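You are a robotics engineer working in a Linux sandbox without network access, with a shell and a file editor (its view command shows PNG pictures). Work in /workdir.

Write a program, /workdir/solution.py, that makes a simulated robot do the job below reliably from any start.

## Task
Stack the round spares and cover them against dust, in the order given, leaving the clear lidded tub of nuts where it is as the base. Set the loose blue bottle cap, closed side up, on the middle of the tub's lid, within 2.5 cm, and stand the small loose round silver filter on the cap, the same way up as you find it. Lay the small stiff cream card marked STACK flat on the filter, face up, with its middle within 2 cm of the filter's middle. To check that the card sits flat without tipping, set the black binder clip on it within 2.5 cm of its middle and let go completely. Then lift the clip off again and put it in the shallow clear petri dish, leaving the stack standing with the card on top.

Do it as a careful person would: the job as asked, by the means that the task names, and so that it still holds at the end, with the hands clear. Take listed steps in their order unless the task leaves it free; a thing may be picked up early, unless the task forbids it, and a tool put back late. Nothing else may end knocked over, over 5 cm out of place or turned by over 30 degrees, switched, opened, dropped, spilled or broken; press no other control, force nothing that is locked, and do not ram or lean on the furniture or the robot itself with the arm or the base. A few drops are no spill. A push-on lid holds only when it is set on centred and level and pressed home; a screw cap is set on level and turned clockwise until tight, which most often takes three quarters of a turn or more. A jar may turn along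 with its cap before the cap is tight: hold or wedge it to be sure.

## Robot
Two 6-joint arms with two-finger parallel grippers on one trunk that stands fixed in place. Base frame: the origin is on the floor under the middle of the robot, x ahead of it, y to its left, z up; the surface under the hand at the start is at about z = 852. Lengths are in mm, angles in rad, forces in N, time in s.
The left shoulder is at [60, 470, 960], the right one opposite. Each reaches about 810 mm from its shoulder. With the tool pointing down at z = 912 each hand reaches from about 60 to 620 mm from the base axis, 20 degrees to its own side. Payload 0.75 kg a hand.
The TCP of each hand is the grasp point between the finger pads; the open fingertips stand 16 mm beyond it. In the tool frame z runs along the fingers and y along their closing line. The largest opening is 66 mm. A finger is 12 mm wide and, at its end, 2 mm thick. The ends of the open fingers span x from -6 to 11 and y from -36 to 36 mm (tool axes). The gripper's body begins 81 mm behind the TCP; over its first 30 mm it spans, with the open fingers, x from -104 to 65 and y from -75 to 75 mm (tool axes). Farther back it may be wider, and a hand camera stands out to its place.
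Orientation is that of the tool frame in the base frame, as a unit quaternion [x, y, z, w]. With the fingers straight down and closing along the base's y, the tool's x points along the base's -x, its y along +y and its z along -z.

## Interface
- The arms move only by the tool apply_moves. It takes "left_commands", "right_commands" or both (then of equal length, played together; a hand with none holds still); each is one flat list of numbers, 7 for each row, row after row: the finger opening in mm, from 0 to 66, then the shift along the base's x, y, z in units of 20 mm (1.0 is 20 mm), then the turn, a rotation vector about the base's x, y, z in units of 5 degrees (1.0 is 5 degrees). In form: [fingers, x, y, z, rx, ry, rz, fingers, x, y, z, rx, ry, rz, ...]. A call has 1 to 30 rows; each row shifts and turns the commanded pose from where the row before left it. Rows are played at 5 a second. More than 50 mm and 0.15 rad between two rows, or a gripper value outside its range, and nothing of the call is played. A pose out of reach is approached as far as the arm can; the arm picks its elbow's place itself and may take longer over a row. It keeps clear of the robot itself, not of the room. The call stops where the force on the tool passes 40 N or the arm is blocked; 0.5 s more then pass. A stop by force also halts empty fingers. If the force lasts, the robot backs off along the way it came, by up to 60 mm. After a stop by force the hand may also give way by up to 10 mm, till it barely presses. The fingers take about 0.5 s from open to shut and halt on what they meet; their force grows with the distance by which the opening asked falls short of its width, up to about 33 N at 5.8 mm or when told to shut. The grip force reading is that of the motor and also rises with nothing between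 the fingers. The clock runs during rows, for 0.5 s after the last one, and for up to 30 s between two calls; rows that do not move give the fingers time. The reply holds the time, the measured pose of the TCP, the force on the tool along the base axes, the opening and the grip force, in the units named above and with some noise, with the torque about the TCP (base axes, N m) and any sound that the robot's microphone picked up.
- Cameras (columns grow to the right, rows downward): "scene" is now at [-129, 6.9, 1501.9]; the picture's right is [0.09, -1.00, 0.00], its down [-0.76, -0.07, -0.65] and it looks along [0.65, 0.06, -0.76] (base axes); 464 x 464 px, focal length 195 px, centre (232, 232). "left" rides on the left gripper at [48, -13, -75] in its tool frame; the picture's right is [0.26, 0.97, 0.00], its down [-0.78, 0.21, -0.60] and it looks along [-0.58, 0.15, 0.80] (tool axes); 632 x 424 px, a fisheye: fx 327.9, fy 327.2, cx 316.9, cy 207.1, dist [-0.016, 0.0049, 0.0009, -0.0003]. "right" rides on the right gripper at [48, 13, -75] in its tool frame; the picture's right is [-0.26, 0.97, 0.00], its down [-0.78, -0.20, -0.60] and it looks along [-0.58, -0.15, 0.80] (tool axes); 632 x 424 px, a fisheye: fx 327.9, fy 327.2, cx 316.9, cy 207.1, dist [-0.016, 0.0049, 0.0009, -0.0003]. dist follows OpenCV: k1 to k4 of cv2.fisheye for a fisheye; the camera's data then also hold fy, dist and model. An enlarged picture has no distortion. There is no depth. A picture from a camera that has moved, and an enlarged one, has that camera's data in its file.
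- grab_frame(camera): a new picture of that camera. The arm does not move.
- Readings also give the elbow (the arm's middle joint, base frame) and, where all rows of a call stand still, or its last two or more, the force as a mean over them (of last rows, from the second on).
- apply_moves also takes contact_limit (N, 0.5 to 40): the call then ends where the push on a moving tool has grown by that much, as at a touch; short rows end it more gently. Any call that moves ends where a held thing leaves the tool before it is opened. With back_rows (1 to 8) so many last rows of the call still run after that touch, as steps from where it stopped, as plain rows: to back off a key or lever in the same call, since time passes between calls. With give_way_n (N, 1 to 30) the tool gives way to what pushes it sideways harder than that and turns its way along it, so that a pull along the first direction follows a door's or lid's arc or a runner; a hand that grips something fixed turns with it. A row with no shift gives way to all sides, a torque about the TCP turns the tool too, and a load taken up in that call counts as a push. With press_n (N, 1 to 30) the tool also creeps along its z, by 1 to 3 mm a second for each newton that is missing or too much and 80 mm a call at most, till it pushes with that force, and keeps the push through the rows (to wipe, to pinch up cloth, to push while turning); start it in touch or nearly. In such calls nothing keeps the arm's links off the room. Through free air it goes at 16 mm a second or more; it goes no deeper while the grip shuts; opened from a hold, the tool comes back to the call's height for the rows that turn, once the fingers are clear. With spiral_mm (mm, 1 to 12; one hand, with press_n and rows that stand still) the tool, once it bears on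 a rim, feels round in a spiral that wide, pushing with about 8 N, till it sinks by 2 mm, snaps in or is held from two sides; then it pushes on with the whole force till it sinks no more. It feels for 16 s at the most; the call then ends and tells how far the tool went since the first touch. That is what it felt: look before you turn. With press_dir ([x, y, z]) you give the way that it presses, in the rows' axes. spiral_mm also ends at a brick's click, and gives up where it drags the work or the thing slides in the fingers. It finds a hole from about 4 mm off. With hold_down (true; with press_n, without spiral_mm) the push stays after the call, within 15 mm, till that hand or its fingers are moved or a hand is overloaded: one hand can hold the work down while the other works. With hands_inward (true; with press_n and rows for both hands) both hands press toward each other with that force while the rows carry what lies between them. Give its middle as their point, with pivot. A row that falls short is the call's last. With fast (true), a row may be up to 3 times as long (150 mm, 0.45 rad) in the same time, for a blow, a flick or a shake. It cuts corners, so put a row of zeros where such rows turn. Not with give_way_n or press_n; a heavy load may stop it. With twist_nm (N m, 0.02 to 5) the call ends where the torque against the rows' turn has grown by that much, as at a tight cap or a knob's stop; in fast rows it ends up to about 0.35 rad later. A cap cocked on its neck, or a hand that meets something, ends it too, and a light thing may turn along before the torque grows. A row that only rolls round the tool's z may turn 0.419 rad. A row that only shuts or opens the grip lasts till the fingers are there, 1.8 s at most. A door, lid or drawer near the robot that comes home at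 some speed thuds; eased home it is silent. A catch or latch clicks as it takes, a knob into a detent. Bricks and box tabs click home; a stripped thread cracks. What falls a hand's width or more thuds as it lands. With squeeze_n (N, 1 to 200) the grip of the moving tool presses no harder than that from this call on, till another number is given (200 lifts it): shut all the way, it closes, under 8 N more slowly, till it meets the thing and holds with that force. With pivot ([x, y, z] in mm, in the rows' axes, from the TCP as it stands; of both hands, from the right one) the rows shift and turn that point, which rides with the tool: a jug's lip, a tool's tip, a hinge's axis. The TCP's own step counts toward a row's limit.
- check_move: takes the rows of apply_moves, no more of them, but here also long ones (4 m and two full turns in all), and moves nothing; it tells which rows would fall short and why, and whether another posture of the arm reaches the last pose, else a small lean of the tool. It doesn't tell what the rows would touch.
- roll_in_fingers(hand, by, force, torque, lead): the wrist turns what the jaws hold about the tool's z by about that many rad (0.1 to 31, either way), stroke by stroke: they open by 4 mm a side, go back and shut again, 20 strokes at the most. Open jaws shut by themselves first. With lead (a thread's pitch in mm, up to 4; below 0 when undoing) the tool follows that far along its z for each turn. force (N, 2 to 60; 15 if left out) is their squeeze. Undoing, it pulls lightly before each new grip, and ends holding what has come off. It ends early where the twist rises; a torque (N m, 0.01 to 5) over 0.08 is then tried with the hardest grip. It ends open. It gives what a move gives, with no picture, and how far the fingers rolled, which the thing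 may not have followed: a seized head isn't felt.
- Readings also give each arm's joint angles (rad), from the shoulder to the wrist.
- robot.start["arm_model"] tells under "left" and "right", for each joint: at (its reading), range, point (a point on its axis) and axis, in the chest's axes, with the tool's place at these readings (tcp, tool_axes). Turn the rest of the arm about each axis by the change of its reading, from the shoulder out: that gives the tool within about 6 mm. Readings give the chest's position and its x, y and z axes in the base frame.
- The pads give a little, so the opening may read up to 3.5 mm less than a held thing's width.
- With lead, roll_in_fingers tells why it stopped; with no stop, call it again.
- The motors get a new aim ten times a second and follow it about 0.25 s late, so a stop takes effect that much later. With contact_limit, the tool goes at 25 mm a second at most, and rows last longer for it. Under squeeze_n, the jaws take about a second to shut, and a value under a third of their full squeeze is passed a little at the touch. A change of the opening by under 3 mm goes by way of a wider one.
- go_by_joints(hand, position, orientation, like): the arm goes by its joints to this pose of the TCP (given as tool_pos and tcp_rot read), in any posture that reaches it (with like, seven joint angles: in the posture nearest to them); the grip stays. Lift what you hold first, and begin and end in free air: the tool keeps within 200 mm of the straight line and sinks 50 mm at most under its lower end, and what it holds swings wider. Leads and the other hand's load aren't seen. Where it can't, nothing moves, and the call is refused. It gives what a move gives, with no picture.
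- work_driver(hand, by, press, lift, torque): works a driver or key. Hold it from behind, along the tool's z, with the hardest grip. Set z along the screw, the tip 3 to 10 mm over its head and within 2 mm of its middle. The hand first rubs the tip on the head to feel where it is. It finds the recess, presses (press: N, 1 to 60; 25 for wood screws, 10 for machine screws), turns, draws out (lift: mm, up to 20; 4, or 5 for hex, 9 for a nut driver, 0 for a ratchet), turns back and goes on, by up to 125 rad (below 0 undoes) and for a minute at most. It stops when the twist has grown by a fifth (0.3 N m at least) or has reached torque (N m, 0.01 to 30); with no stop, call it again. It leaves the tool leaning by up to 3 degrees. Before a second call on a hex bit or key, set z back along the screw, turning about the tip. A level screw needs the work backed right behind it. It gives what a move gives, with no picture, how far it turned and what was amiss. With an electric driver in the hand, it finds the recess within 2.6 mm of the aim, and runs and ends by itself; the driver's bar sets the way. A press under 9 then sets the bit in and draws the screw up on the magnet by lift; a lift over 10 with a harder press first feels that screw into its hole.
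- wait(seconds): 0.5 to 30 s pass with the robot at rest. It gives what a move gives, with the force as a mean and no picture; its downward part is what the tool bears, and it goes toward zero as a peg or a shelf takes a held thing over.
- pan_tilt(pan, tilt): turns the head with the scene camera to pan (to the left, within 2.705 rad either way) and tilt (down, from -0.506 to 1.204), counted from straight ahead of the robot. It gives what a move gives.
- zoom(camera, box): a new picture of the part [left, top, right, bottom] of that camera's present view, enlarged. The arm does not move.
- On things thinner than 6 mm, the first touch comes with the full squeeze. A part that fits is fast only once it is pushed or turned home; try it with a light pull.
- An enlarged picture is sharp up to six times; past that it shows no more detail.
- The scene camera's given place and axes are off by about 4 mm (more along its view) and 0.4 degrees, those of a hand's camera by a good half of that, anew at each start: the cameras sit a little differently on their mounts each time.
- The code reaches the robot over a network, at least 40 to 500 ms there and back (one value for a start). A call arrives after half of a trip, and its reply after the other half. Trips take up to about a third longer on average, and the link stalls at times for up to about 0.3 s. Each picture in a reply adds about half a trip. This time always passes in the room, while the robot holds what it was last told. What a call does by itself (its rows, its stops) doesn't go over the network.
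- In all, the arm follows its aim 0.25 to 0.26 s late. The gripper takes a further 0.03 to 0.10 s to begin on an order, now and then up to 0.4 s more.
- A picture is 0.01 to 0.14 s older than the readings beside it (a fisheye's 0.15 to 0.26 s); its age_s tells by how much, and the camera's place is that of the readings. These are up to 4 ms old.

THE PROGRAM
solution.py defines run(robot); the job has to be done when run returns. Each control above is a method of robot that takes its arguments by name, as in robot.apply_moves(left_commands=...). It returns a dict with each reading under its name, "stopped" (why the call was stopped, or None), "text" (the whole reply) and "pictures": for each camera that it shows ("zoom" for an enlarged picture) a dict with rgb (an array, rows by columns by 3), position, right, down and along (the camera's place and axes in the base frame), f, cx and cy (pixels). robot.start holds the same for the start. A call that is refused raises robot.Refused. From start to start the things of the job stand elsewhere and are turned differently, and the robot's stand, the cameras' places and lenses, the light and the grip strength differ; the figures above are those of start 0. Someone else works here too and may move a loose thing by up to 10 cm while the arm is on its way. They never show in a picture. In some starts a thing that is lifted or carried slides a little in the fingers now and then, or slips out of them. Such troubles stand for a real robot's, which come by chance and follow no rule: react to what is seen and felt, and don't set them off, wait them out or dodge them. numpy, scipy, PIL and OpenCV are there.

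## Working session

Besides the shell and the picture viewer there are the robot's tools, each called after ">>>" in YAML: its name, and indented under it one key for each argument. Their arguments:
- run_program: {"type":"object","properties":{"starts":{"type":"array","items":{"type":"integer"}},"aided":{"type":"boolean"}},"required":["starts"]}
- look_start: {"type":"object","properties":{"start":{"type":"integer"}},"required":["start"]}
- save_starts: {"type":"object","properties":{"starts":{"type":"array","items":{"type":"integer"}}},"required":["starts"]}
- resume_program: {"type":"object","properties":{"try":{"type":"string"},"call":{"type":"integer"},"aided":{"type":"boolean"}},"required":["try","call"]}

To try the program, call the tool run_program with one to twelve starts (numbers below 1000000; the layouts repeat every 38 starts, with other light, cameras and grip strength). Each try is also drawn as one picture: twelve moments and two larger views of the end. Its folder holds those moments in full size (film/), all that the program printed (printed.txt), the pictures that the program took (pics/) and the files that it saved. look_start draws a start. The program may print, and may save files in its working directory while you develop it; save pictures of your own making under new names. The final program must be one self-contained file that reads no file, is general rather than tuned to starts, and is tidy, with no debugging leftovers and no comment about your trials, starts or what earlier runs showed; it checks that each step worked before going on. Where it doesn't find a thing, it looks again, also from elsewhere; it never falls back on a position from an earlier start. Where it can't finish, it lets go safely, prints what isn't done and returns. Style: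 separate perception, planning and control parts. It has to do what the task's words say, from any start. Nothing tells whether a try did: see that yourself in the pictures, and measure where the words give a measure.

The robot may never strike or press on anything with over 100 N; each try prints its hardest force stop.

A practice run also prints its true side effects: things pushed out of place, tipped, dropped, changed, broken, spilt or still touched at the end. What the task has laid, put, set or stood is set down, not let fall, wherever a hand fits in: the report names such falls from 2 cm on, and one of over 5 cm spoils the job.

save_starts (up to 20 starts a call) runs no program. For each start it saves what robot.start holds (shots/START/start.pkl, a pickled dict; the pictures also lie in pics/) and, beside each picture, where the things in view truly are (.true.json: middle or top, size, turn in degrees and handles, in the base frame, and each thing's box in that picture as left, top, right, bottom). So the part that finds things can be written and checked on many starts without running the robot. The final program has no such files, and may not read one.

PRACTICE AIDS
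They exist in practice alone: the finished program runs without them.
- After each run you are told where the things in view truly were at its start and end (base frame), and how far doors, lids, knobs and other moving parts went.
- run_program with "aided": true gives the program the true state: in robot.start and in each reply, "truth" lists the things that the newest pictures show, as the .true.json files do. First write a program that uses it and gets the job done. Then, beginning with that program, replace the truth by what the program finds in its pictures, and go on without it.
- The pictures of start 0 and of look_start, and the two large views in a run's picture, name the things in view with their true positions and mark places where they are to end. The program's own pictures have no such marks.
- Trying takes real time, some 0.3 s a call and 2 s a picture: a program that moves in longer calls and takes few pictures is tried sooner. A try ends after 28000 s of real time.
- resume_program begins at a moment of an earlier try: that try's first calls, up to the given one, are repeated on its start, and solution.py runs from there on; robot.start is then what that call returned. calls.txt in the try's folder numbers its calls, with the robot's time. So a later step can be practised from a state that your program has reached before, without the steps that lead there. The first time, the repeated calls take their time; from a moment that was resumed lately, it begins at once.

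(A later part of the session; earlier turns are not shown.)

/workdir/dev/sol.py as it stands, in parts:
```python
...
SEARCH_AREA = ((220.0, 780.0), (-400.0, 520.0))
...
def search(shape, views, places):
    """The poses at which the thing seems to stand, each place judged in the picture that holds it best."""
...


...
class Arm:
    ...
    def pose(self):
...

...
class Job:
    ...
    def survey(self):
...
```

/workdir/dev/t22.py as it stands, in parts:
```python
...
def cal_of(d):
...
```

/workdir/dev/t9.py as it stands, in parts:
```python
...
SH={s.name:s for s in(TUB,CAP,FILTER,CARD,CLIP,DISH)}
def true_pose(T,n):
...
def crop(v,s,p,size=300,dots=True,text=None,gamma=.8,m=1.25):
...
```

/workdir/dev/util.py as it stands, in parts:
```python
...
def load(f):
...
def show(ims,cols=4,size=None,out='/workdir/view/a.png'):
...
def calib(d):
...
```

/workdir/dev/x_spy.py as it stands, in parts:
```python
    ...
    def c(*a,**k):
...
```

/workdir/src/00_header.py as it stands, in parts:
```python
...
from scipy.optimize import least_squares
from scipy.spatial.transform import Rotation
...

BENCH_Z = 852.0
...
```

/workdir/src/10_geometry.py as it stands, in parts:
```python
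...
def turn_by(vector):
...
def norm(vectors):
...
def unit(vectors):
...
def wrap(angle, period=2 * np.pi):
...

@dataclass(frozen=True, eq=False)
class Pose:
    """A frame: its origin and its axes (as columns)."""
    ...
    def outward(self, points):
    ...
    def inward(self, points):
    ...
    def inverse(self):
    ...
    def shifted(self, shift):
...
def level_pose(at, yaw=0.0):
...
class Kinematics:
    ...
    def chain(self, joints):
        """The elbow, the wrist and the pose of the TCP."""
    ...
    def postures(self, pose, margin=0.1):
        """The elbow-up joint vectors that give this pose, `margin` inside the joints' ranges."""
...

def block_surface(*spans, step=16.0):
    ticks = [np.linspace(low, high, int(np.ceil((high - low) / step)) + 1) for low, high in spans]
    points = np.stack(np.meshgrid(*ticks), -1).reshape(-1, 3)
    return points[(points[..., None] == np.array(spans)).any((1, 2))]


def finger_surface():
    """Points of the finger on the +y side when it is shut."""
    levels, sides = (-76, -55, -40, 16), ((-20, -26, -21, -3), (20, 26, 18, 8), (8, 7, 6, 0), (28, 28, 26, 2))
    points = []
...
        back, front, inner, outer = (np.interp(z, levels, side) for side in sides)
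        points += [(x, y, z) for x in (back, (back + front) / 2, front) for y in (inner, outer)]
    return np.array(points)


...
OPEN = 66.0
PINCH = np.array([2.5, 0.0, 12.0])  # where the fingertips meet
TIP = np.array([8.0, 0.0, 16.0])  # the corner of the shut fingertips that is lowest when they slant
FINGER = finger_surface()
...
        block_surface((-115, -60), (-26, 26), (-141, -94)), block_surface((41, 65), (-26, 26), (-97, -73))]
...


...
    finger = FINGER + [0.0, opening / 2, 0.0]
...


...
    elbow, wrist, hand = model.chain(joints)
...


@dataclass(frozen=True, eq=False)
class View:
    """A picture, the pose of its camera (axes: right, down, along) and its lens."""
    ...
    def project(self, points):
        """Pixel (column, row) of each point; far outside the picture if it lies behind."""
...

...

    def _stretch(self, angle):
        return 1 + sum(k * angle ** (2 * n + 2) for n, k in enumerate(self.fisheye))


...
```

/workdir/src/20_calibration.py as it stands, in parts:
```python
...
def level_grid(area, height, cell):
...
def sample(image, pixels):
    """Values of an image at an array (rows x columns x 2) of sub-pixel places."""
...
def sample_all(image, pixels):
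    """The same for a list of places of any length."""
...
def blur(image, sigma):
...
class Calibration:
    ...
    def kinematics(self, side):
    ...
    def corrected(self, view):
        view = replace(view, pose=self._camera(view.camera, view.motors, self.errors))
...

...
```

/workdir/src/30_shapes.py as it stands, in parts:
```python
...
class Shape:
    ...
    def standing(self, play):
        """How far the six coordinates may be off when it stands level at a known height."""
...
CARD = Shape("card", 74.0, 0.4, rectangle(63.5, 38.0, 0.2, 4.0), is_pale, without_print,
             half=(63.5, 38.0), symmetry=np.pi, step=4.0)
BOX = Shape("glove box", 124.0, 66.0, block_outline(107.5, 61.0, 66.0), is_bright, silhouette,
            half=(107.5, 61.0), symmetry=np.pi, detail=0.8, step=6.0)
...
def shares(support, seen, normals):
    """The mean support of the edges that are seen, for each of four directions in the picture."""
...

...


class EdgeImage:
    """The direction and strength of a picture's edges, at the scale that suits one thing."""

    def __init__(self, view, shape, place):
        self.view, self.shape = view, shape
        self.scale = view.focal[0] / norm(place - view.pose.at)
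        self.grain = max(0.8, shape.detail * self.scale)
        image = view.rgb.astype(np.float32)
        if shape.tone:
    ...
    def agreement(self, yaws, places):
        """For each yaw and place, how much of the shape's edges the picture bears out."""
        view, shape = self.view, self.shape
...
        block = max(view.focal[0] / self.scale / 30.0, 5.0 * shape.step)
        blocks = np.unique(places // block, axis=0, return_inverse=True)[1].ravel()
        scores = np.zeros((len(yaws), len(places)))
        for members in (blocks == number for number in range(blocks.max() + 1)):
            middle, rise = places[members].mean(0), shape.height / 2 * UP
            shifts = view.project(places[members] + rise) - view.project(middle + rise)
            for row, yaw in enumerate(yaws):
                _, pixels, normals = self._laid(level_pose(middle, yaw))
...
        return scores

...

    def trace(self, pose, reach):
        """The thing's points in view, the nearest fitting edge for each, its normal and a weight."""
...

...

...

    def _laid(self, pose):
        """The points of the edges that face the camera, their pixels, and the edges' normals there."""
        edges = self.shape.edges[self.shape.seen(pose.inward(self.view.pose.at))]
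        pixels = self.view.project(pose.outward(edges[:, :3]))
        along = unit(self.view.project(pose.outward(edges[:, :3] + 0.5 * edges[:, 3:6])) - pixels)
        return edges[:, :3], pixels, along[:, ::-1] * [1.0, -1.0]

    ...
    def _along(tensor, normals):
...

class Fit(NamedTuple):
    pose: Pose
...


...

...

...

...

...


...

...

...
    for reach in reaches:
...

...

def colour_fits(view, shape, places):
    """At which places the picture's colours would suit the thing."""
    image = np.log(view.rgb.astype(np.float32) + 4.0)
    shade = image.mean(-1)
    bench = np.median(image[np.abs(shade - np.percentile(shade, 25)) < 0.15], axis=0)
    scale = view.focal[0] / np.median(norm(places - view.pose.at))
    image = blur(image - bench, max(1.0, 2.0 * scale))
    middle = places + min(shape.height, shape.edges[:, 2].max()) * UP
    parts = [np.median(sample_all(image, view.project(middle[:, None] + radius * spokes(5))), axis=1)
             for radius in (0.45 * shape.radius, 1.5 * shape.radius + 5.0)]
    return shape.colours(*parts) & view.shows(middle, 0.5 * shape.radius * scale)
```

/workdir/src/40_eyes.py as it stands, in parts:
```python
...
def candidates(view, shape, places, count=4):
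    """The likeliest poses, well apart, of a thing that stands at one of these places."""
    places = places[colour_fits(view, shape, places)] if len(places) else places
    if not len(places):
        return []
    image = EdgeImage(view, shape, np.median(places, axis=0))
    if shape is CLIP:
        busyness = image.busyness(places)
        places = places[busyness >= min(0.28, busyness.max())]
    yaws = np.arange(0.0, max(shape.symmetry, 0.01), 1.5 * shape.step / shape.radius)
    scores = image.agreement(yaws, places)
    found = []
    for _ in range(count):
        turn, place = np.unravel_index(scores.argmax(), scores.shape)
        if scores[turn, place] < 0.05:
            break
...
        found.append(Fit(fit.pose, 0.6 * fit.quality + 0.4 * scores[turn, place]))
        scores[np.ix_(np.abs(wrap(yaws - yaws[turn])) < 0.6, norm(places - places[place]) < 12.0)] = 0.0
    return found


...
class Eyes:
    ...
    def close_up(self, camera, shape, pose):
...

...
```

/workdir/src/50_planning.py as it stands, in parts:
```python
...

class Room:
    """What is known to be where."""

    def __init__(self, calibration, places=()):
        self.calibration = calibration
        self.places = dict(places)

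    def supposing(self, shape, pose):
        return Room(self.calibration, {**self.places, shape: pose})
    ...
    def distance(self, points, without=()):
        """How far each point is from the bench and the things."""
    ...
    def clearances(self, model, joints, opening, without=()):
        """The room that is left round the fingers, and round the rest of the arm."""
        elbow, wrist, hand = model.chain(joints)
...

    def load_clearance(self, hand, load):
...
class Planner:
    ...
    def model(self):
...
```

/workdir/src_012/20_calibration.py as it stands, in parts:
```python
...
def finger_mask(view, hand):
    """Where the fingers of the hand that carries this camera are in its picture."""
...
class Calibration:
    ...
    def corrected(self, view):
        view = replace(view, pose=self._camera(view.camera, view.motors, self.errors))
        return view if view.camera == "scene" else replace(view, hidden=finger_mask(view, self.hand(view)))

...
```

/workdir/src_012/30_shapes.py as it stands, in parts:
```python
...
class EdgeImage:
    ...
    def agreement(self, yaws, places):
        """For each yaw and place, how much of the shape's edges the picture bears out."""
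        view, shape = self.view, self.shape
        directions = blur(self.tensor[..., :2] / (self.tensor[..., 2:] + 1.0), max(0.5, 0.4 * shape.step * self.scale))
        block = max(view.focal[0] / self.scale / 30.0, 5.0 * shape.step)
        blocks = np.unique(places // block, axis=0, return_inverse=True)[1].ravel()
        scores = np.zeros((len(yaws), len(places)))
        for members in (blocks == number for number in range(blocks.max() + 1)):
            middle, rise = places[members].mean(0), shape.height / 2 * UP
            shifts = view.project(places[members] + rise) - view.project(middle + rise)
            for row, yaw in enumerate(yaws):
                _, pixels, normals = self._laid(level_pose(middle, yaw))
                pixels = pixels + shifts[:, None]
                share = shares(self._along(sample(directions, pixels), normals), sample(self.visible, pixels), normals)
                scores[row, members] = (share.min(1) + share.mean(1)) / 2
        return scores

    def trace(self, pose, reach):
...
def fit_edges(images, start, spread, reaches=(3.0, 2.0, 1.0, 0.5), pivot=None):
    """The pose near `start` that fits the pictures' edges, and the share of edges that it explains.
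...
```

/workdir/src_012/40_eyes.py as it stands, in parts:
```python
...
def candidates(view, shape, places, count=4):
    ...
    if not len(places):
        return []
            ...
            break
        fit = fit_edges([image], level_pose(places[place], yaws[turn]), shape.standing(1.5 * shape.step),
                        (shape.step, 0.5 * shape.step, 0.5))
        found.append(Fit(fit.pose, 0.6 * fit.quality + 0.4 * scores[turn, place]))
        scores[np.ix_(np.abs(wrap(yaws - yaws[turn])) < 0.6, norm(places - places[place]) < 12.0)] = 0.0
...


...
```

View /workdir/view/a.png

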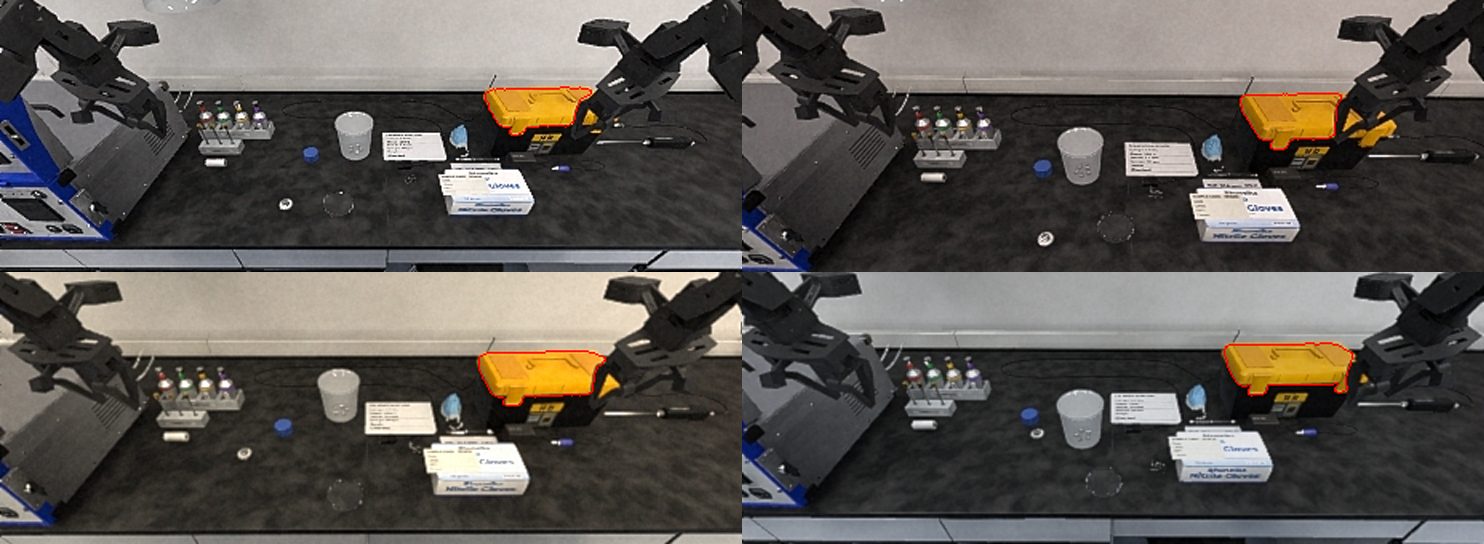

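```bash
cd /workdir && cp -r src src_012 && python3 - <<'E'
import re
def sub(path, old, new, count=1):
    s=open(path).read(); assert old in s, (path, old[:60]); open(path,'w').write(s.replace(old,new,count))

# ---- geometry: the hand's shape lives here now
sub('src/10_geometry.py','''@dataclass(frozen=True, eq=False)
class View:''','''def block_surface(*spans, step=16.0):
    ticks = [np.linspace(low, high, int(np.ceil((high - low) / step)) + 1) for low, high in spans]
    points = np.stack(np.meshgrid(*ticks), -1).reshape(-1, 3)
    return points[(points[..., None] == np.array(spans)).any((1, 2))]


def finger_surface():
    """Points of the finger on the +y side when it is shut."""
    levels, sides = (-76, -55, -40, 16), ((-20, -26, -21, -3), (20, 26, 18, 8), (8, 7, 6, 0), (28, 28, 26, 2))
    points = []
    for z in (16, 10, 2, -8, -18, -29, -40, -48, -55, -66, -76):
        back, front, inner, outer = (np.interp(z, levels, side) for side in sides)
        points += [(x, y, z) for x in (back, (back + front) / 2, front) for y in (inner, outer)]
    return np.array(points)


# The hand, in its own frame
OPEN = 66.0
PINCH = np.array([2.5, 0.0, 12.0])  # where the fingertips meet
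TIP = np.array([8.0, 0.0, 16.0])  # the corner of the shut fingertips that is lowest when they slant
FINGER = finger_surface()
PALM = [block_surface((-32, 22), (-76, 76), (-105, -73)), block_surface((-40, 25), (-30, 30), (-200, -105)),
        block_surface((-115, -60), (-26, 26), (-141, -94)), block_surface((41, 65), (-26, 26), (-97, -73))]
ARM_RADIUS = 45.0


def finger_parts(hand, opening):
    finger = FINGER + [0.0, opening / 2, 0.0]
    return [hand.outward(finger), hand.outward(finger * [1.0, -1.0, 1.0])]


def arm_parts(model, joints, opening):
    """Sets of points whose convex hulls hold the fingers, the hand and the forearm."""
    elbow, wrist, hand = model.chain(joints)
    ball = ARM_RADIUS * np.vstack([np.eye(3), -np.eye(3)])
    return finger_parts(hand, opening) + [hand.outward(part) for part in PALM] + [np.r_[elbow + ball, wrist + ball]]


@dataclass(frozen=True, eq=False)
class View:''')
sub('src/10_geometry.py','''    def _stretch(self, angle):''','''    def behind(self, parts, margin):
        """This view, with the pixels marked that these convex parts of the robot hide."""
        hidden = np.zeros(self.rgb.shape[:2], np.uint8)
        for points in parts:
            points = points[self.pose.inward(points)[:, 2] > 8.0]
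            if len(points):
                outline = cv2.convexHull(self.project(points).astype(np.int32))
                cv2.fillConvexPoly(hidden, outline, 1)
                cv2.polylines(hidden, [outline], True, 1, 1 + 2 * round(margin * self.focal[0]))
        return replace(self, hidden=hidden > 0)

    def _stretch(self, angle):''')

# ---- calibration
s=open('src/20_calibration.py').read()
s=re.sub(r'FINGER_HULL = np\.array.*?float\)\n','',s,flags=re.S,count=1)
s=re.sub(r'def finger_mask\(view, hand\):.*?return mask > 0\n\n\n','',s,flags=re.S,count=1)
s=s.replace('return view if view.camera == "scene" else replace(view, hidden=finger_mask(view, self.hand(view)))',
            'return view if view.camera == "scene" else view.behind(finger_parts(self.hand(view), view.opening), 0.015)')
open('src/20_calibration.py','w').write(s)

# ---- shapes: fitting
s=open('src/30_shapes.py').read()
a=s.index('class Fit(NamedTuple):'); b=s.index('def colour_fits')
s=s[:a]+'''class Fit(NamedTuple):
    pose: Pose
    quality: float  # the share of the shape's edges that the picture bears out


class Leeway:
    """The poses that a thing may have: near `pose`, shifted along and turned about the axes of `pivot`.

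    `spread` tells how far each of these six coordinates is likely to be off; 0 fixes it."""

    def __init__(self, pose, spread, pivot=None):
        self.pose, self.pivot = pose, pivot or Pose(pose.at)
        self.steps = np.diag(np.array(spread, float))[np.array(spread) > 0]

    def pose_for(self, amounts):
        change = amounts @ self.steps
        return self.pivot @ Pose(change[:3], turn_by(change[3:])) @ self.pivot.inverse() @ self.pose

    def points_for(self, amounts, points):
        """Where the thing's points are for each row of amounts."""
        changes, points = amounts @ self.steps, self.pivot.inward(self.pose.outward(points))
        turns = Rotation.from_rotvec(changes[:, 3:]).as_matrix()
        return self.pivot.outward(points @ turns.transpose(0, 2, 1) + changes[:, None, :3])


def refine(image, leeway, reaches, amounts=None):
    """The pose that fits the picture's edges, each looked for within ever smaller reaches."""
    def misses(amounts):
        return ((image.view.project(leeway.pose_for(amounts).outward(points)) - found) * normals).sum(1) / image.grain

    def costs(amounts):
        miss = misses(amounts)
        return np.r_[np.sign(miss) * np.sqrt(weights * np.log1p(miss ** 2)), amounts]

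    amounts = np.zeros(len(leeway.steps)) if amounts is None else amounts
    for reach in reaches:
        points, found, normals, weights = image.trace(leeway.pose_for(amounts), reach)
        amounts = least_squares(costs, amounts, method="lm", xtol=1e-4, ftol=1e-4).x
    support = weights * (np.abs(misses(amounts)) < 1.3)
    return Fit(leeway.pose_for(amounts), balanced(shares(support, support >= 0, normals))), norm(amounts)


def best_fit(image, leeway, tries=4):
    """The best pose anywhere within the leeway."""
    amounts = 2.2 * (2.0 * qmc.Halton(len(leeway.steps), seed=0).random(2000) - 1.0)
    scores, pixels = image.support(leeway, amounts)
    starts = [None]
    for _ in range(tries):
        best = np.argmax(scores - 0.004 * (amounts ** 2).sum(1))
        starts.append(amounts[best])
        scores[norm(pixels - pixels[best]).mean(1) < 1.2 * image.scale] = -1.0
    fits = [refine(image, leeway, (1.5, 0.8, 0.5), start) for start in starts]
    return max(fits, key=lambda pair: pair[0].quality - 0.01 * pair[1] ** 2)[0]


'''+s[b:]
s=s.replace('''class EdgeImage:''','''def balanced(share):
    """One figure from the four shares, which is high only if all of them are."""
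    return (share.min(-1) + share.mean(-1)) / 2


class EdgeImage:''')
s=s.replace('''        directions = blur(self.tensor[..., :2] / (self.tensor[..., 2:] + 1.0), max(0.5, 0.4 * shape.step * self.scale))
''','''        directions = self._directions(0.4 * shape.step)
''')
s=s.replace('''                pixels = pixels + shifts[:, None]
                share = shares(self._along(sample(directions, pixels), normals), sample(self.visible, pixels), normals)
                scores[row, members] = (share.min(1) + share.mean(1)) / 2
        return scores
''','''                scores[row, members] = self._score(directions, pixels + shifts[:, None], normals)
        return scores

    def support(self, leeway, amounts):
        """The same for each of these poses within a leeway, and the pixels of the shape's edges there."""
        points, _, normals = self._laid(leeway.pose)
        pixels = self.view.project(leeway.points_for(amounts, points))
        return self._score(self._directions(0.6), pixels, normals), pixels
''')
s=s.replace('''    def _laid(self, pose):''','''    def _directions(self, softness):
        return blur(self.tensor[..., :2] / (self.tensor[..., 2:] + 1.0), max(0.5, softness * self.scale))

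    def _score(self, directions, pixels, normals):
        return balanced(shares(self._along(sample(directions, pixels), normals), sample(self.visible, pixels), normals))

    def _laid(self, pose):''')
open('src/30_shapes.py','w').write(s)
sub('src/00_header.py','from scipy.spatial.transform import Rotation\n','from scipy.spatial.transform import Rotation\nfrom scipy.stats import qmc\n')

sub('src/40_eyes.py','''        fit = fit_edges([image], level_pose(places[place], yaws[turn]), shape.standing(1.5 * shape.step),
                        (shape.step, 0.5 * shape.step, 0.5))
''','''        leeway = Leeway(level_pose(places[place], yaws[turn]), shape.standing(1.5 * shape.step))
        fit = refine(image, leeway, (shape.step, 0.5 * shape.step, 0.5))[0]
''')
s=open('src/40_eyes.py').read()
a=s.index('    def measure(self')
s=s[:a]+'''    def measure(self, camera, shape, leeway):
        """The thing's pose in a new picture, given that it is within this leeway."""
        return best_fit(EdgeImage(self.close_up(camera, shape, leeway.pose), shape, leeway.pose.at), leeway)
'''
open('src/40_eyes.py','w').write(s)

s=open('src/50_planning.py').read()
a=s.index('def block_surface'); b=s.index('class Room:')
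s=s[:a]+s[b:]
s=s.replace('''OPEN = 66.0
PINCH = np.array([2.5, 0.0, 12.0])  # where the fingertips meet, in the hand's frame
TIP = np.array([8.0, 0.0, 16.0])  # the corner of the shut fingertips that is lowest when they slant
''','')
s=s.replace('''        finger = FINGER + [0.0, opening / 2, 0.0]
        fingers = self.distance(hand.outward(np.vstack([finger, finger * [1.0, -1.0, 1.0]])), without)
        palm = hand.outward(PALM)
        forearm = self.distance(np.linspace(wrist, elbow, 8)) - 45.0
        return fingers.min(), min(self.distance(palm).min(), forearm.min())
''','''        fingers = self.distance(np.vstack(finger_parts(hand, opening)), without)
        palm = self.distance(hand.outward(np.vstack(PALM)))
        forearm = self.distance(np.linspace(wrist, elbow, 8)) - ARM_RADIUS
        return fingers.min(), min(palm.min(), forearm.min())
''')
open('src/50_planning.py','w').write(s)
E
python3 build.py dev/x_spy.py dev/x4.py; cd dev; cat > t25.py <<'E'
# benchmark of measure on logged looks
from t22 import *
SH['glove box']=BOX
import re,collections
rng=np.random.default_rng(1)
IN=np.array([3,.7,3,.02,.1,.02])
R=collections.defaultdict(list); T=[]
for run in sorted(glob.glob('../runs/012_start*')):
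    d=load(run+'/views.pkl'); c=cal_of(d); L=d['looks']; kinds={}
    for line in open(run+'/log.txt'):
        m=re.match(r'\[\d+ t\d+ v(\d+)\] (locate|close by scene|close|held) (.*?)([\d.]+)( |$)',line)
        if m: kinds[int(m[1])]=(m[2],float(m[4]))
    for i,(kind,old) in kinds.items():
        l=L[i]; v=l['view']; s=SH[l['shape']]; p=l['pose']
        if len(sys.argv)>1 and s.name not in sys.argv[1].split(','): continue
        if v.camera=='scene':
            parts=[]
            for side,h in l['hand'].items():
                j=c.kinematics(side).postures(h,-1)
                if j: parts+=arm_parts(c.kinematics(side),j[0],0 if kind=='held' else 66)
            v=v.behind(parts,.006)
        else: v=v.behind(finger_parts(l['hand'][v.camera],v.opening),.015)
        t0=time.time(); im=EdgeImage(v,s,p.at)
        if kind=='held':
            h=l['hand']['left' if v.camera=='scene' else v.camera]; sp=IN if s is not CARD else [4,.3,4,.03,.08,.02]; piv=h@Pose(PINCH)
        else: sp=s.standing(3.)+([0,0,2.5,0,0,0] if v.camera!='scene' else np.zeros(6)); piv=None
        lw=Leeway(p,sp,piv); f=best_fit(im,lw); T.append(time.time()-t0)
        p2=Leeway(f.pose,sp,piv).pose_for(rng.uniform(-1.5,1.5,len(lw.steps))); f2=best_fit(im,Leeway(p2,sp,piv))
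        far=p.shifted(unit(np.r_[rng.normal(size=2),0])*(16+.15*s.radius)); f3=best_fit(im,Leeway(far,sp,piv))
        R[(s.name,kind,v.camera=='scene')].append((run[17:],i,old,f.quality,norm(f.pose.at-p.at),norm(f2.pose.at-f.pose.at),f3.quality))
print('time',np.mean(T))
for k,r in sorted(R.items()):
    a=np.array([x[2:] for x in r]); print(k,len(r),'old q',np.percentile(a[:,0],[0,10,50]),'new q',np.percentile(a[:,1],[0,10,50]),'shift',np.percentile(a[:,2],[50,100]),'repeat',np.percentile(a[:,3],[50,90,100]),'false',np.percentile(a[:,4],[50,90,100]))
    print('     low:',[(x[0],x[1],round(x[3],2)) for x in r if x[3]<.36])
E
python3 t25.py | sed 's/np.float64//g'
```

```text
time 0.08863173123729022
('cap', 'close', False) 32 old q [0.41 0.43 0.51] new q [0.48 0.52 0.57] shift [0.83 2.91] repeat [0.03 0.19 2.26] false [0.12 0.24 0.29]
     low: []
('cap', 'held', False) 24 old q [0.43 0.48 0.6 ] new q [0.58 0.63 0.71] shift [0.98 2.45] repeat [0.07 0.84 1.31] false [0.27 0.35 0.47]
     low: []
('cap', 'locate', True) 25 old q [0.71 0.73 0.81] new q [0.73 0.75 0.82] shift [0.13 4.61] repeat [0.01 0.04 0.07] false [0.07 0.15 0.28]
     low: []
('card', 'close', False) 18 old q [0.1  0.22 0.53] new q [0.25 0.39 0.61] shift [1.97 6.82] repeat [ 0.11  8.19 14.1 ] false [0.4  0.55 0.57]
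     low: [('7', 35, (0.34)), ('7', 56, (0.25))]
('card', 'close by scene', True) 3 old q [0.09 0.1  0.14] new q [0.22 0.23 0.28] shift [1.25 1.97] repeat [0.03 0.31 0.38] false [0.31 0.33 0.34]
     low: [('7', 36, (0.22)), ('7', 57, (0.28))]
('card', 'held', True) 15 old q [0.08 0.17 0.65] new q [0.2  0.67 0.8 ] shift [2.58 9.01] repeat [0.53 1.15 2.66] false [0.27 0.37 0.42]
     low: [('12', 56, (0.2))]
('card', 'locate', True) 20 old q [0.02 0.02 0.73] new q [0.21 0.25 0.75] shift [0.92 8.35] repeat [0.02 0.27 1.62] false [0.2  0.34 0.44]
     low: [('1', 35, (0.34)), ('7', 38, (0.22)), ('7', 41, (0.21)), ('7', 44, (0.25)), ('7', 47, (0.26)), ('7', 50, (0.25)), ('7', 53, (0.27))]
('clip', 'close', False) 25 old q [0.19 0.29 0.58] new q [0.29 0.36 0.6 ] shift [1.94 8.94] repeat [0.31 3.55 7.05] false [0.21 0.3  0.52]
     low: [('21', 26, (0.32)), ('53', 77, (0.32)), ('53', 78, (0.29))]
('clip', 'close by scene', True) 2 old q [0.31 0.32 0.35] new q [0.29 0.33 0.48] shift [3.19 5.54] repeat [2.04 3.65 4.06] false [0.27 0.29 0.29]
     low: [('53', 79, (0.29))]
('clip', 'held', False) 22 old q [0.   0.12 0.48] new q [0.1  0.14 0.55] shift [2.84 5.65] repeat [0.67 2.94 6.  ] false [0.18 0.33 0.54]
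     low: [('0', 59, (0.1)), ('2', 28, (0.28)), ('2', 29, (0.28)), ('2', 30, (0.25)), ('21', 28, (0.14)), ('7', 27, (0.19)), ('7', 28, (0.15)), ('7', 29, (0.14))]
('clip', 'locate', True) 23 old q [0.08 0.28 0.46] new q [0.09 0.37 0.57] shift [1.07 7.24] repeat [0.24 3.47 4.38] false [0.2  0.36 0.52]
     low: [('53', 75, (0.09)), ('53', 81, (0.29)), ('7', 24, (0.36))]
('dish', 'locate', True) 7 old q [0.46 0.46 0.5 ] new q [0.52 0.52 0.53] shift [0.23 0.3 ] repeat [0.05 0.19 0.3 ] false [0.1  0.12 0.12]
     low: []
('filter', 'close', False) 26 old q [0.03 0.2  0.58] new q [0.11 0.49 0.63] shift [1.26 6.92] repeat [0.04 0.7  3.41] false [0.2  0.32 0.41]
     low: [('12', 51, (0.11)), ('12', 55, (0.27))]
('filter', 'close by scene', True) 3 old q [0.25 0.25 0.25] new q [0.   0.06 0.31] shift [0.42 4.48] repeat [0.03 1.82 2.27] false [0.22 0.24 0.25]
     low: [('12', 15, (0.0)), ('12', 46, (0.31))]
('filter', 'held', False) 24 old q [0.26 0.37 0.47] new q [0.34 0.39 0.54] shift [0.71 3.34] repeat [0.42 1.98 5.43] false [0.3  0.37 0.45]
     low: [('12', 23, (0.36)), ('12', 25, (0.34))]
('filter', 'locate', True) 35 old q [0.02 0.47 0.69] new q [0.13 0.68 0.73] shift [0.11 6.66] repeat [0.01 0.04 0.17] false [0.22 0.27 0.34]
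     low: [('12', 59, (0.13))]
('glove box', 'locate', True) 17 old q [0.03 0.32 0.34] new q [0.15 0.36 0.39] shift [0.37 7.  ] repeat [0.05 2.92 8.46] false [0.08 0.14 0.22]
     low: [('1', 37, (0.15)), ('53', 34, (0.35))]
('tub', 'close', False) 16 old q [0.25 0.34 0.6 ] new q [0.37 0.5  0.65] shift [2.84 4.75] repeat [0.02 0.12 0.19] false [0.17 0.22 0.26]
     low: []
('tub', 'close by scene', True) 1 old q [0.55 0.55 0.55] new q [0.72 0.72 0.72] shift [0.3 0.3] repeat [0.02 0.02 0.02] false [0.06 0.06 0.06]
     low: []
('tub', 'locate', True) 8 old q [0.64 0.66 0.69] new q [0.67 0.68 0.71] shift [0.08 0.19] repeat [0.02 0.03 0.04] false [0.06 0.1  0.1 ]
     low: []
```

```bash
cd /workdir/dev; cat > t26.py <<'E'
from t22 import *
ims=[]
for run,i in (('0',28),('1',28),('2',36),('9',28),('12',40),('53',35),('7',35),('7',56)):
    d=load('../runs/012_start%s/views.pkl'%run); l=d['looks'][i]; v=l['view']; p=l['pose']
    v=v.behind(finger_parts(l['hand'][v.camera],v.opening),.015)
    f=best_fit(EdgeImage(v,CARD,p.at),Leeway(p,[3,3,3,0,0,.02]))
    print(run,f.quality,f.pose.at-p.at,np.degrees(wrap(f.pose.yaw-p.yaw)))
    ims.append(crop(v,CARD,f.pose,380,text='%s %d %.2f'%(run,i,f.quality),m=.55))
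show(ims,4)
E
python3 t26.py
```

```text
0 0.7795608988270502 [ 0.33  1.7  -0.14] -0.1967233798560189
1 0.8319845217745289 [-1.05  1.93  0.78] -0.03923258703417751
2 0.5434487900355733 [0.18 1.02 0.03] 0.2582049542854913
9 0.4075946443057523 [ 0.53 -1.27  0.17] -0.42818371183168885
12 0.4117019953387929 [-3.91  1.91  4.28] 0.25097399652878705
53 0.622949120501016 [-1.58 -5.54 -2.57] -0.39482438028459
7 0.34441389428555713 [2.39 1.64 1.98] 0.2973122934606092
7 0.2585879573936951 [ 6.07 -0.76  1.82] -1.2606865531842455
```

View /workdir/view/a.png

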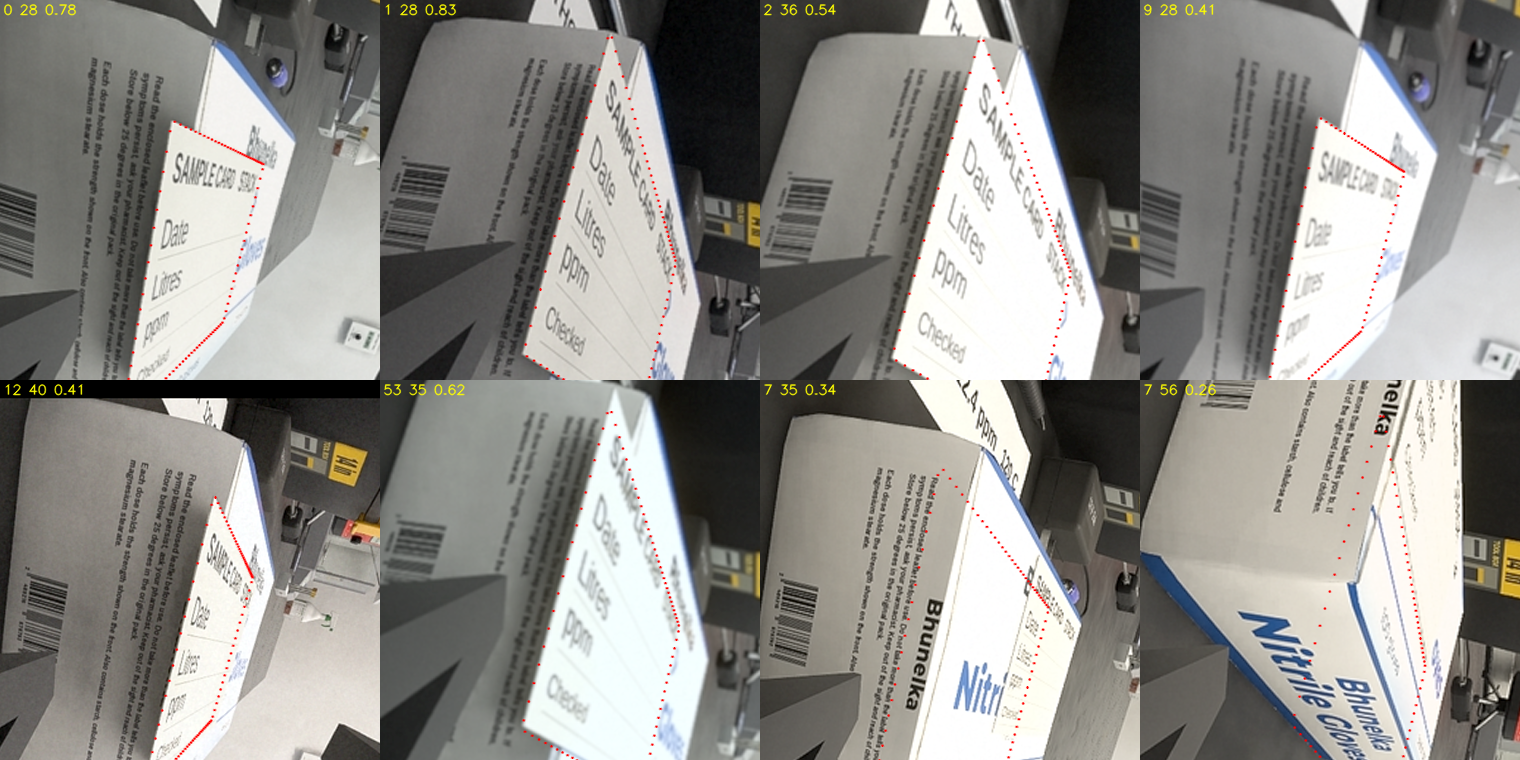

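```bash
cd /workdir && tail -22 runs/012_start7/log.txt | sed 's/np.float64//g' | cut -c1-200; tail -12 runs/012_start9/log.txt | cut -c1-200; cat dev/t15.py
```

```text
[201 t400 v49] plan card None
[205 t418 v49] pressed [-2.43  1.33  1.61] [-0.25 45.14  0.  ]
[206 t421 v49] dragged [-3.32 46.12  2.32]
[210 t435 v50] locate card 0.05 [0.22 0.93 0.  ]
[211 t435 v50] search card scene [((0.64), [484.0, -289.0, 918.0]), ((0.47), [700.0, -84.0, 852.0]), ((0.46), [722.0, -84.0, 852.0])]
[212 t435 v51] locate filter 0.68 [ 0.01 -0.    0.  ]
[213 t435 v52] locate glove box 0.39 [-0.08  0.19  0.  ]
[213 t435 v52] plan card None
[217 t453 v52] pressed [-2.48  0.93  1.41] [-0.2  36.98  0.  ]
[218 t456 v52] dragged [-3.05 36.11  2.24]
[222 t469 v53] locate card 0.02 [0.05 0.1  0.  ]
[223 t469 v53] search card scene [((0.46), [556.0, -301.0, 852.0]), ((0.45), [700.0, -84.0, 852.0]), ((0.45), [722.0, -84.0, 852.0])]
[232 t469 v53] search card scene [((0.6), [392.0, -256.0, 918.0]), ((0.58), [483.0, -280.0, 918.0]), ((0.43), [700.0, -84.0, 852.0])]
[233 t469 v54] locate filter 0.68 [0.01 0.   0.  ]
[234 t469 v55] locate glove box 0.37 [-0.35  0.27  0.  ]
[234 t469 v55] plan card 2.92
[236 t485 v56] close card 0.10 [ 2.34  1.2  -1.73] -0.12
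[237 t485 v57] close by scene 0.09
[237 t485 v57] MISHAP the card is not where it was
[238 t485 v58] TRUE mishap ('card', ([485.0, -277.0, 918.0], -90.0, 0, [918.0, 918.0])) ('filter', ([616.0, 86.0, 1011.0], 62.0, 0, [1000.0, 1022.0]))
[239 t492 v58] TROUBLE too many attempts have failed
[239 t492 v58] cpu 78.25
[140 t289 v40] DONE card filter
[141 t289 v41] locate clip 0.46 [-0.02 -0.01  0.  ]
[142 t289 v42] locate card 0.87 [-0.06  0.    0.  ]
[142 t289 v42] plan clip 6.13
[145 t297 v43] close clip 0.48 [ 2.26 -0.42 -0.87] -0.92
[153 t312 v43] settle 2.11
[154 t312 v44] close clip 0.60 [ 1.05 -1.38 -1.9 ] 2.62
[155 t316 v44] eased [-1.56  0.99 -0.99]
[156 t319 v44] width 25.50
[159 t324 v45] held clip 0.34 [-0.64 -0.05  0.9 ] [-0.23 -0.12 -1.03] 25.50
[159 t324 v45] TROUBLE the clip cannot be brought to the card as it is held
[159 t324 v45] cpu 38.06
from t14 import *
rng=np.random.default_rng(0)
for n in [int(a) for a in sys.argv[1:]] or sorted(int(d) for d in os.listdir('/workdir/shots')):
    try: r=room_of(n)
    except KeyError as e: print(n,'no',e); continue
    P={s:Planner(r,s) for s in SIDES}; L=P['left']; t0=time.time()
    tub=r.places[TUB].at; spot=tub+122*UP; d=(L.model.shoulder-tub)*[1,1,0]; spot=spot+unit(d)*np.clip(norm(d)-690,0,14); out=[]
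    for s in (CAP,FILTER,CARD):
        plan=L.transfer(s,spot); pl=plan and L.place(s,plan.grip,spot); out.append('%.1f'%plan.cost if plan else 'NONE')
        r.places[s]=pl.pose if pl else level_pose(spot); spot=spot+s.height*UP
    plan=L.transfer(CLIP,spot); out.append('direct '+desc(L,CLIP,plan,pick_poses))
    if plan is None or plan.cost>DEAR:
        G=level_grid(((r.places[BOX].at[0]-110,r.places[BOX].at[0]+80),(-150,200)),852,30).reshape(-1,3)
        G=G[np.min([s.distance(p.inward(G)) for s,p in r.places.items() if s is not CLIP],0)>45]
        X=[P[s].relay(CLIP,G,L,spot) for s in SIDES]
        for s,x in zip(SIDES,X): out.append('%s: %s %s'%(s[0],desc(P[s],CLIP,x,place_poses),x.pose.at[:2] if x else ''))
        x=min(filter(None,X),key=lambda p:p.cost,default=None)
        if x: r.places[CLIP]=x.pose; plan=L.transfer(CLIP,spot); out.append('then '+desc(L,CLIP,plan,pick_poses))
    if plan:
        r.places[CLIP]=L.place(CLIP,plan.grip,spot).pose; d=L.transfer(CLIP,r.places[DISH].at+4*UP); out.append('dish '+desc(L,CLIP,d,pick_poses))
    print(n,'%.0fs'%(time.time()-t0),*out)
```

```bash
cd /workdir/dev; cat > t27.py <<'E'
from t22 import *
def tiles_truth():
    for run in sorted(glob.glob('../runs/009_start*')):
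        d=load(run+'/survey.pkl'); c=calib(d); yield run[8:],[c.corrected(v) for v in d['tiles']],d['truth'],c
    for run in sorted(glob.glob('../runs/012_start*')):
        d=load(run+'/views.pkl'); yield run[8:],d['survey'],d['looks'][0]['truth'],cal_of(d)
if __name__=='__main__':
  G=level_grid(((-58,59),(-33,34)),0,2.).reshape(-1,3); ims=[]
  for run,tiles,T,c in tiles_truth():
    tp=true_pose(T,'card'); F=[]
    for z in (66,0): F+=search(CARD,tiles,level_grid(SEARCH_AREA,c.bench+z,4.).reshape(-1,3))
    F.sort(key=lambda f:-f.quality); out=[]
    for f in F[:4]:
        v=min(tiles,key=lambda v:np.abs(v.project(f.pose.at)-v.size/2).max())
        col=np.log(sample_all(v.rgb.astype(np.float32),v.project(f.pose.outward(G))[:,None])[:,0]+4)
        y=col[:,:2].mean(1)-col[:,2]; al=np.log(v.rgb.reshape(-1,3)+4.); pale=al[al.mean(1)>np.percentile(al.mean(1),25)+.8]; 
        out.append('%s %.2f z%d y %.3f p5 %.2f b %.2f|'%('T' if norm(f.pose.at-tp.at)<8 else 'f',f.quality,f.pose.at[2],np.median(y),np.percentile(y,8)-np.median(y),np.exp(np.median(col))))
        if out[-1][0]=='T' and len(ims)<24 and not any(o[0]=='T' for o in out[:-1]): ims.append(crop(v,CARD,f.pose,250,dots=False,m=.8,gamma=1,text=run))
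    print(run,*out)
  show(ims,6)
E
python3 t27.py
```

```text
009_start1 T 0.65 z918 y 0.061 p5 -0.01 b 229.58| f 0.45 z918 y 0.060 p5 -0.04 b 229.82| f 0.44 z918 y 0.020 p5 -0.01 b 240.90| f 0.43 z852 y 0.020 p5 -0.01 b 241.33|
009_start10 T 0.64 z917 y 0.109 p5 -0.02 b 213.06| f 0.47 z917 y 0.050 p5 -0.03 b 215.02| f 0.46 z917 y 0.061 p5 -0.02 b 197.81| f 0.45 z917 y 0.108 p5 -0.05 b 213.32|
009_start2 T 0.70 z917 y 0.072 p5 -0.04 b 243.52| f 0.46 z851 y 0.051 p5 -0.02 b 232.37| f 0.43 z851 y 0.026 p5 -0.29 b 249.94| f 0.42 z917 y 0.046 p5 -0.04 b 233.03|
009_start21 T 0.68 z918 y 0.131 p5 -0.01 b 208.69| f 0.47 z918 y 0.084 p5 -0.01 b 198.65| f 0.46 z852 y 0.080 p5 -0.28 b 216.34| f 0.45 z852 y 0.086 p5 -0.01 b 196.79|
009_start25 T 0.70 z917 y 0.114 p5 -0.04 b 243.63| f 0.45 z917 y 0.078 p5 -0.04 b 233.68| f 0.45 z917 y 0.114 p5 -0.09 b 244.65| f 0.44 z851 y 0.054 p5 -0.28 b 254.16|
009_start27 T 0.69 z918 y 0.054 p5 -0.03 b 257.13| f 0.48 z918 y 0.043 p5 -0.03 b 243.22| f 0.45 z918 y 0.044 p5 -0.03 b 243.47| f 0.45 z918 y 0.043 p5 -0.03 b 243.25|
009_start35 T 0.71 z917 y 0.076 p5 -0.01 b 222.00| f 0.51 z851 y 0.031 p5 -0.00 b 200.26| f 0.51 z917 y 0.031 p5 -0.00 b 200.73| f 0.48 z917 y 0.030 p5 -0.00 b 202.41|
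009_start4 T 0.61 z917 y 0.099 p5 -0.01 b 220.47| f 0.46 z851 y 0.055 p5 -0.00 b 207.00| f 0.46 z851 y 0.043 p5 -0.29 b 239.82| f 0.46 z851 y 0.055 p5 -0.01 b 203.34|
009_start53 T 0.71 z918 y 0.158 p5 -0.02 b 245.04| f 0.44 z852 y 0.115 p5 -0.02 b 230.57| f 0.44 z918 y 0.110 p5 -0.02 b 232.93| f 0.44 z852 y 0.110 p5 -0.02 b 232.68|
009_start6 f 0.70 z917 y 0.041 p5 -0.01 b 215.72| f 0.61 z917 y -0.058 p5 -0.86 b 179.61| f 0.47 z851 y -0.035 p5 -0.57 b 185.32| f 0.46 z851 y -0.009 p5 -0.00 b 220.22|
009_start7 T 0.68 z917 y 0.080 p5 -0.01 b 230.89| f 0.62 z917 y 0.001 p5 -0.72 b 188.83| f 0.49 z851 y 0.009 p5 -0.52 b 192.00| f 0.46 z917 y 0.031 p5 -0.01 b 221.51|
009_start9 f 0.65 z918 y 0.019 p5 -0.01 b 215.07| f 0.45 z852 y -0.093 p5 -0.13 b 135.28| f 0.44 z852 y -0.061 p5 -0.50 b 180.55| f 0.42 z852 y -0.015 p5 -0.28 b 226.00|
012_start0 T 0.62 z917 y 0.000 p5 -0.01 b 238.19| f 0.46 z917 y -0.026 p5 -0.01 b 230.87| f 0.44 z917 y -0.026 p5 -0.01 b 231.71| f 0.43 z851 y -0.028 p5 -0.23 b 246.10|
012_start1 T 0.67 z918 y 0.062 p5 -0.02 b 229.39| f 0.46 z918 y 0.020 p5 -0.01 b 241.29| f 0.42 z918 y 0.061 p5 -0.12 b 227.72| f 0.42 z852 y 0.020 p5 -0.01 b 240.71|
012_start12 T 0.59 z917 y 0.084 p5 -0.01 b 223.38| f 0.44 z917 y 0.048 p5 -0.01 b 204.47| f 0.42 z917 y 0.021 p5 -0.02 b 238.66| f 0.41 z851 y 0.022 p5 -0.02 b 238.76|
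012_start2 T 0.69 z917 y 0.073 p5 -0.03 b 243.30| f 0.43 z851 y 0.026 p5 -0.29 b 249.97| f 0.43 z917 y 0.048 p5 -0.04 b 234.14| f 0.43 z851 y 0.072 p5 -0.03 b 243.64|
012_start21 T 0.65 z917 y 0.131 p5 -0.01 b 208.87| f 0.47 z917 y 0.084 p5 -0.01 b 198.17| f 0.44 z851 y 0.080 p5 -0.30 b 216.31| f 0.43 z851 y 0.084 p5 -0.02 b 198.78|
012_start53 T 0.70 z918 y 0.155 p5 -0.02 b 246.63| f 0.44 z918 y 0.107 p5 -0.02 b 235.28| f 0.44 z852 y 0.113 p5 -0.02 b 231.42| f 0.43 z852 y 0.112 p5 -0.02 b 232.58|
012_start7 T 0.69 z918 y 0.080 p5 -0.01 b 230.90| f 0.61 z918 y -0.004 p5 -0.75 b 190.64| f 0.46 z918 y 0.032 p5 -0.01 b 221.48| f 0.44 z852 y 0.029 p5 -0.01 b 234.48|
012_start9 f 0.64 z918 y 0.019 p5 -0.01 b 215.19| f 0.45 z852 y -0.061 p5 -0.54 b 180.07| f 0.44 z918 y -0.019 p5 -0.01 b 208.48| f 0.44 z852 y -0.093 p5 -0.13 b 135.77|
```

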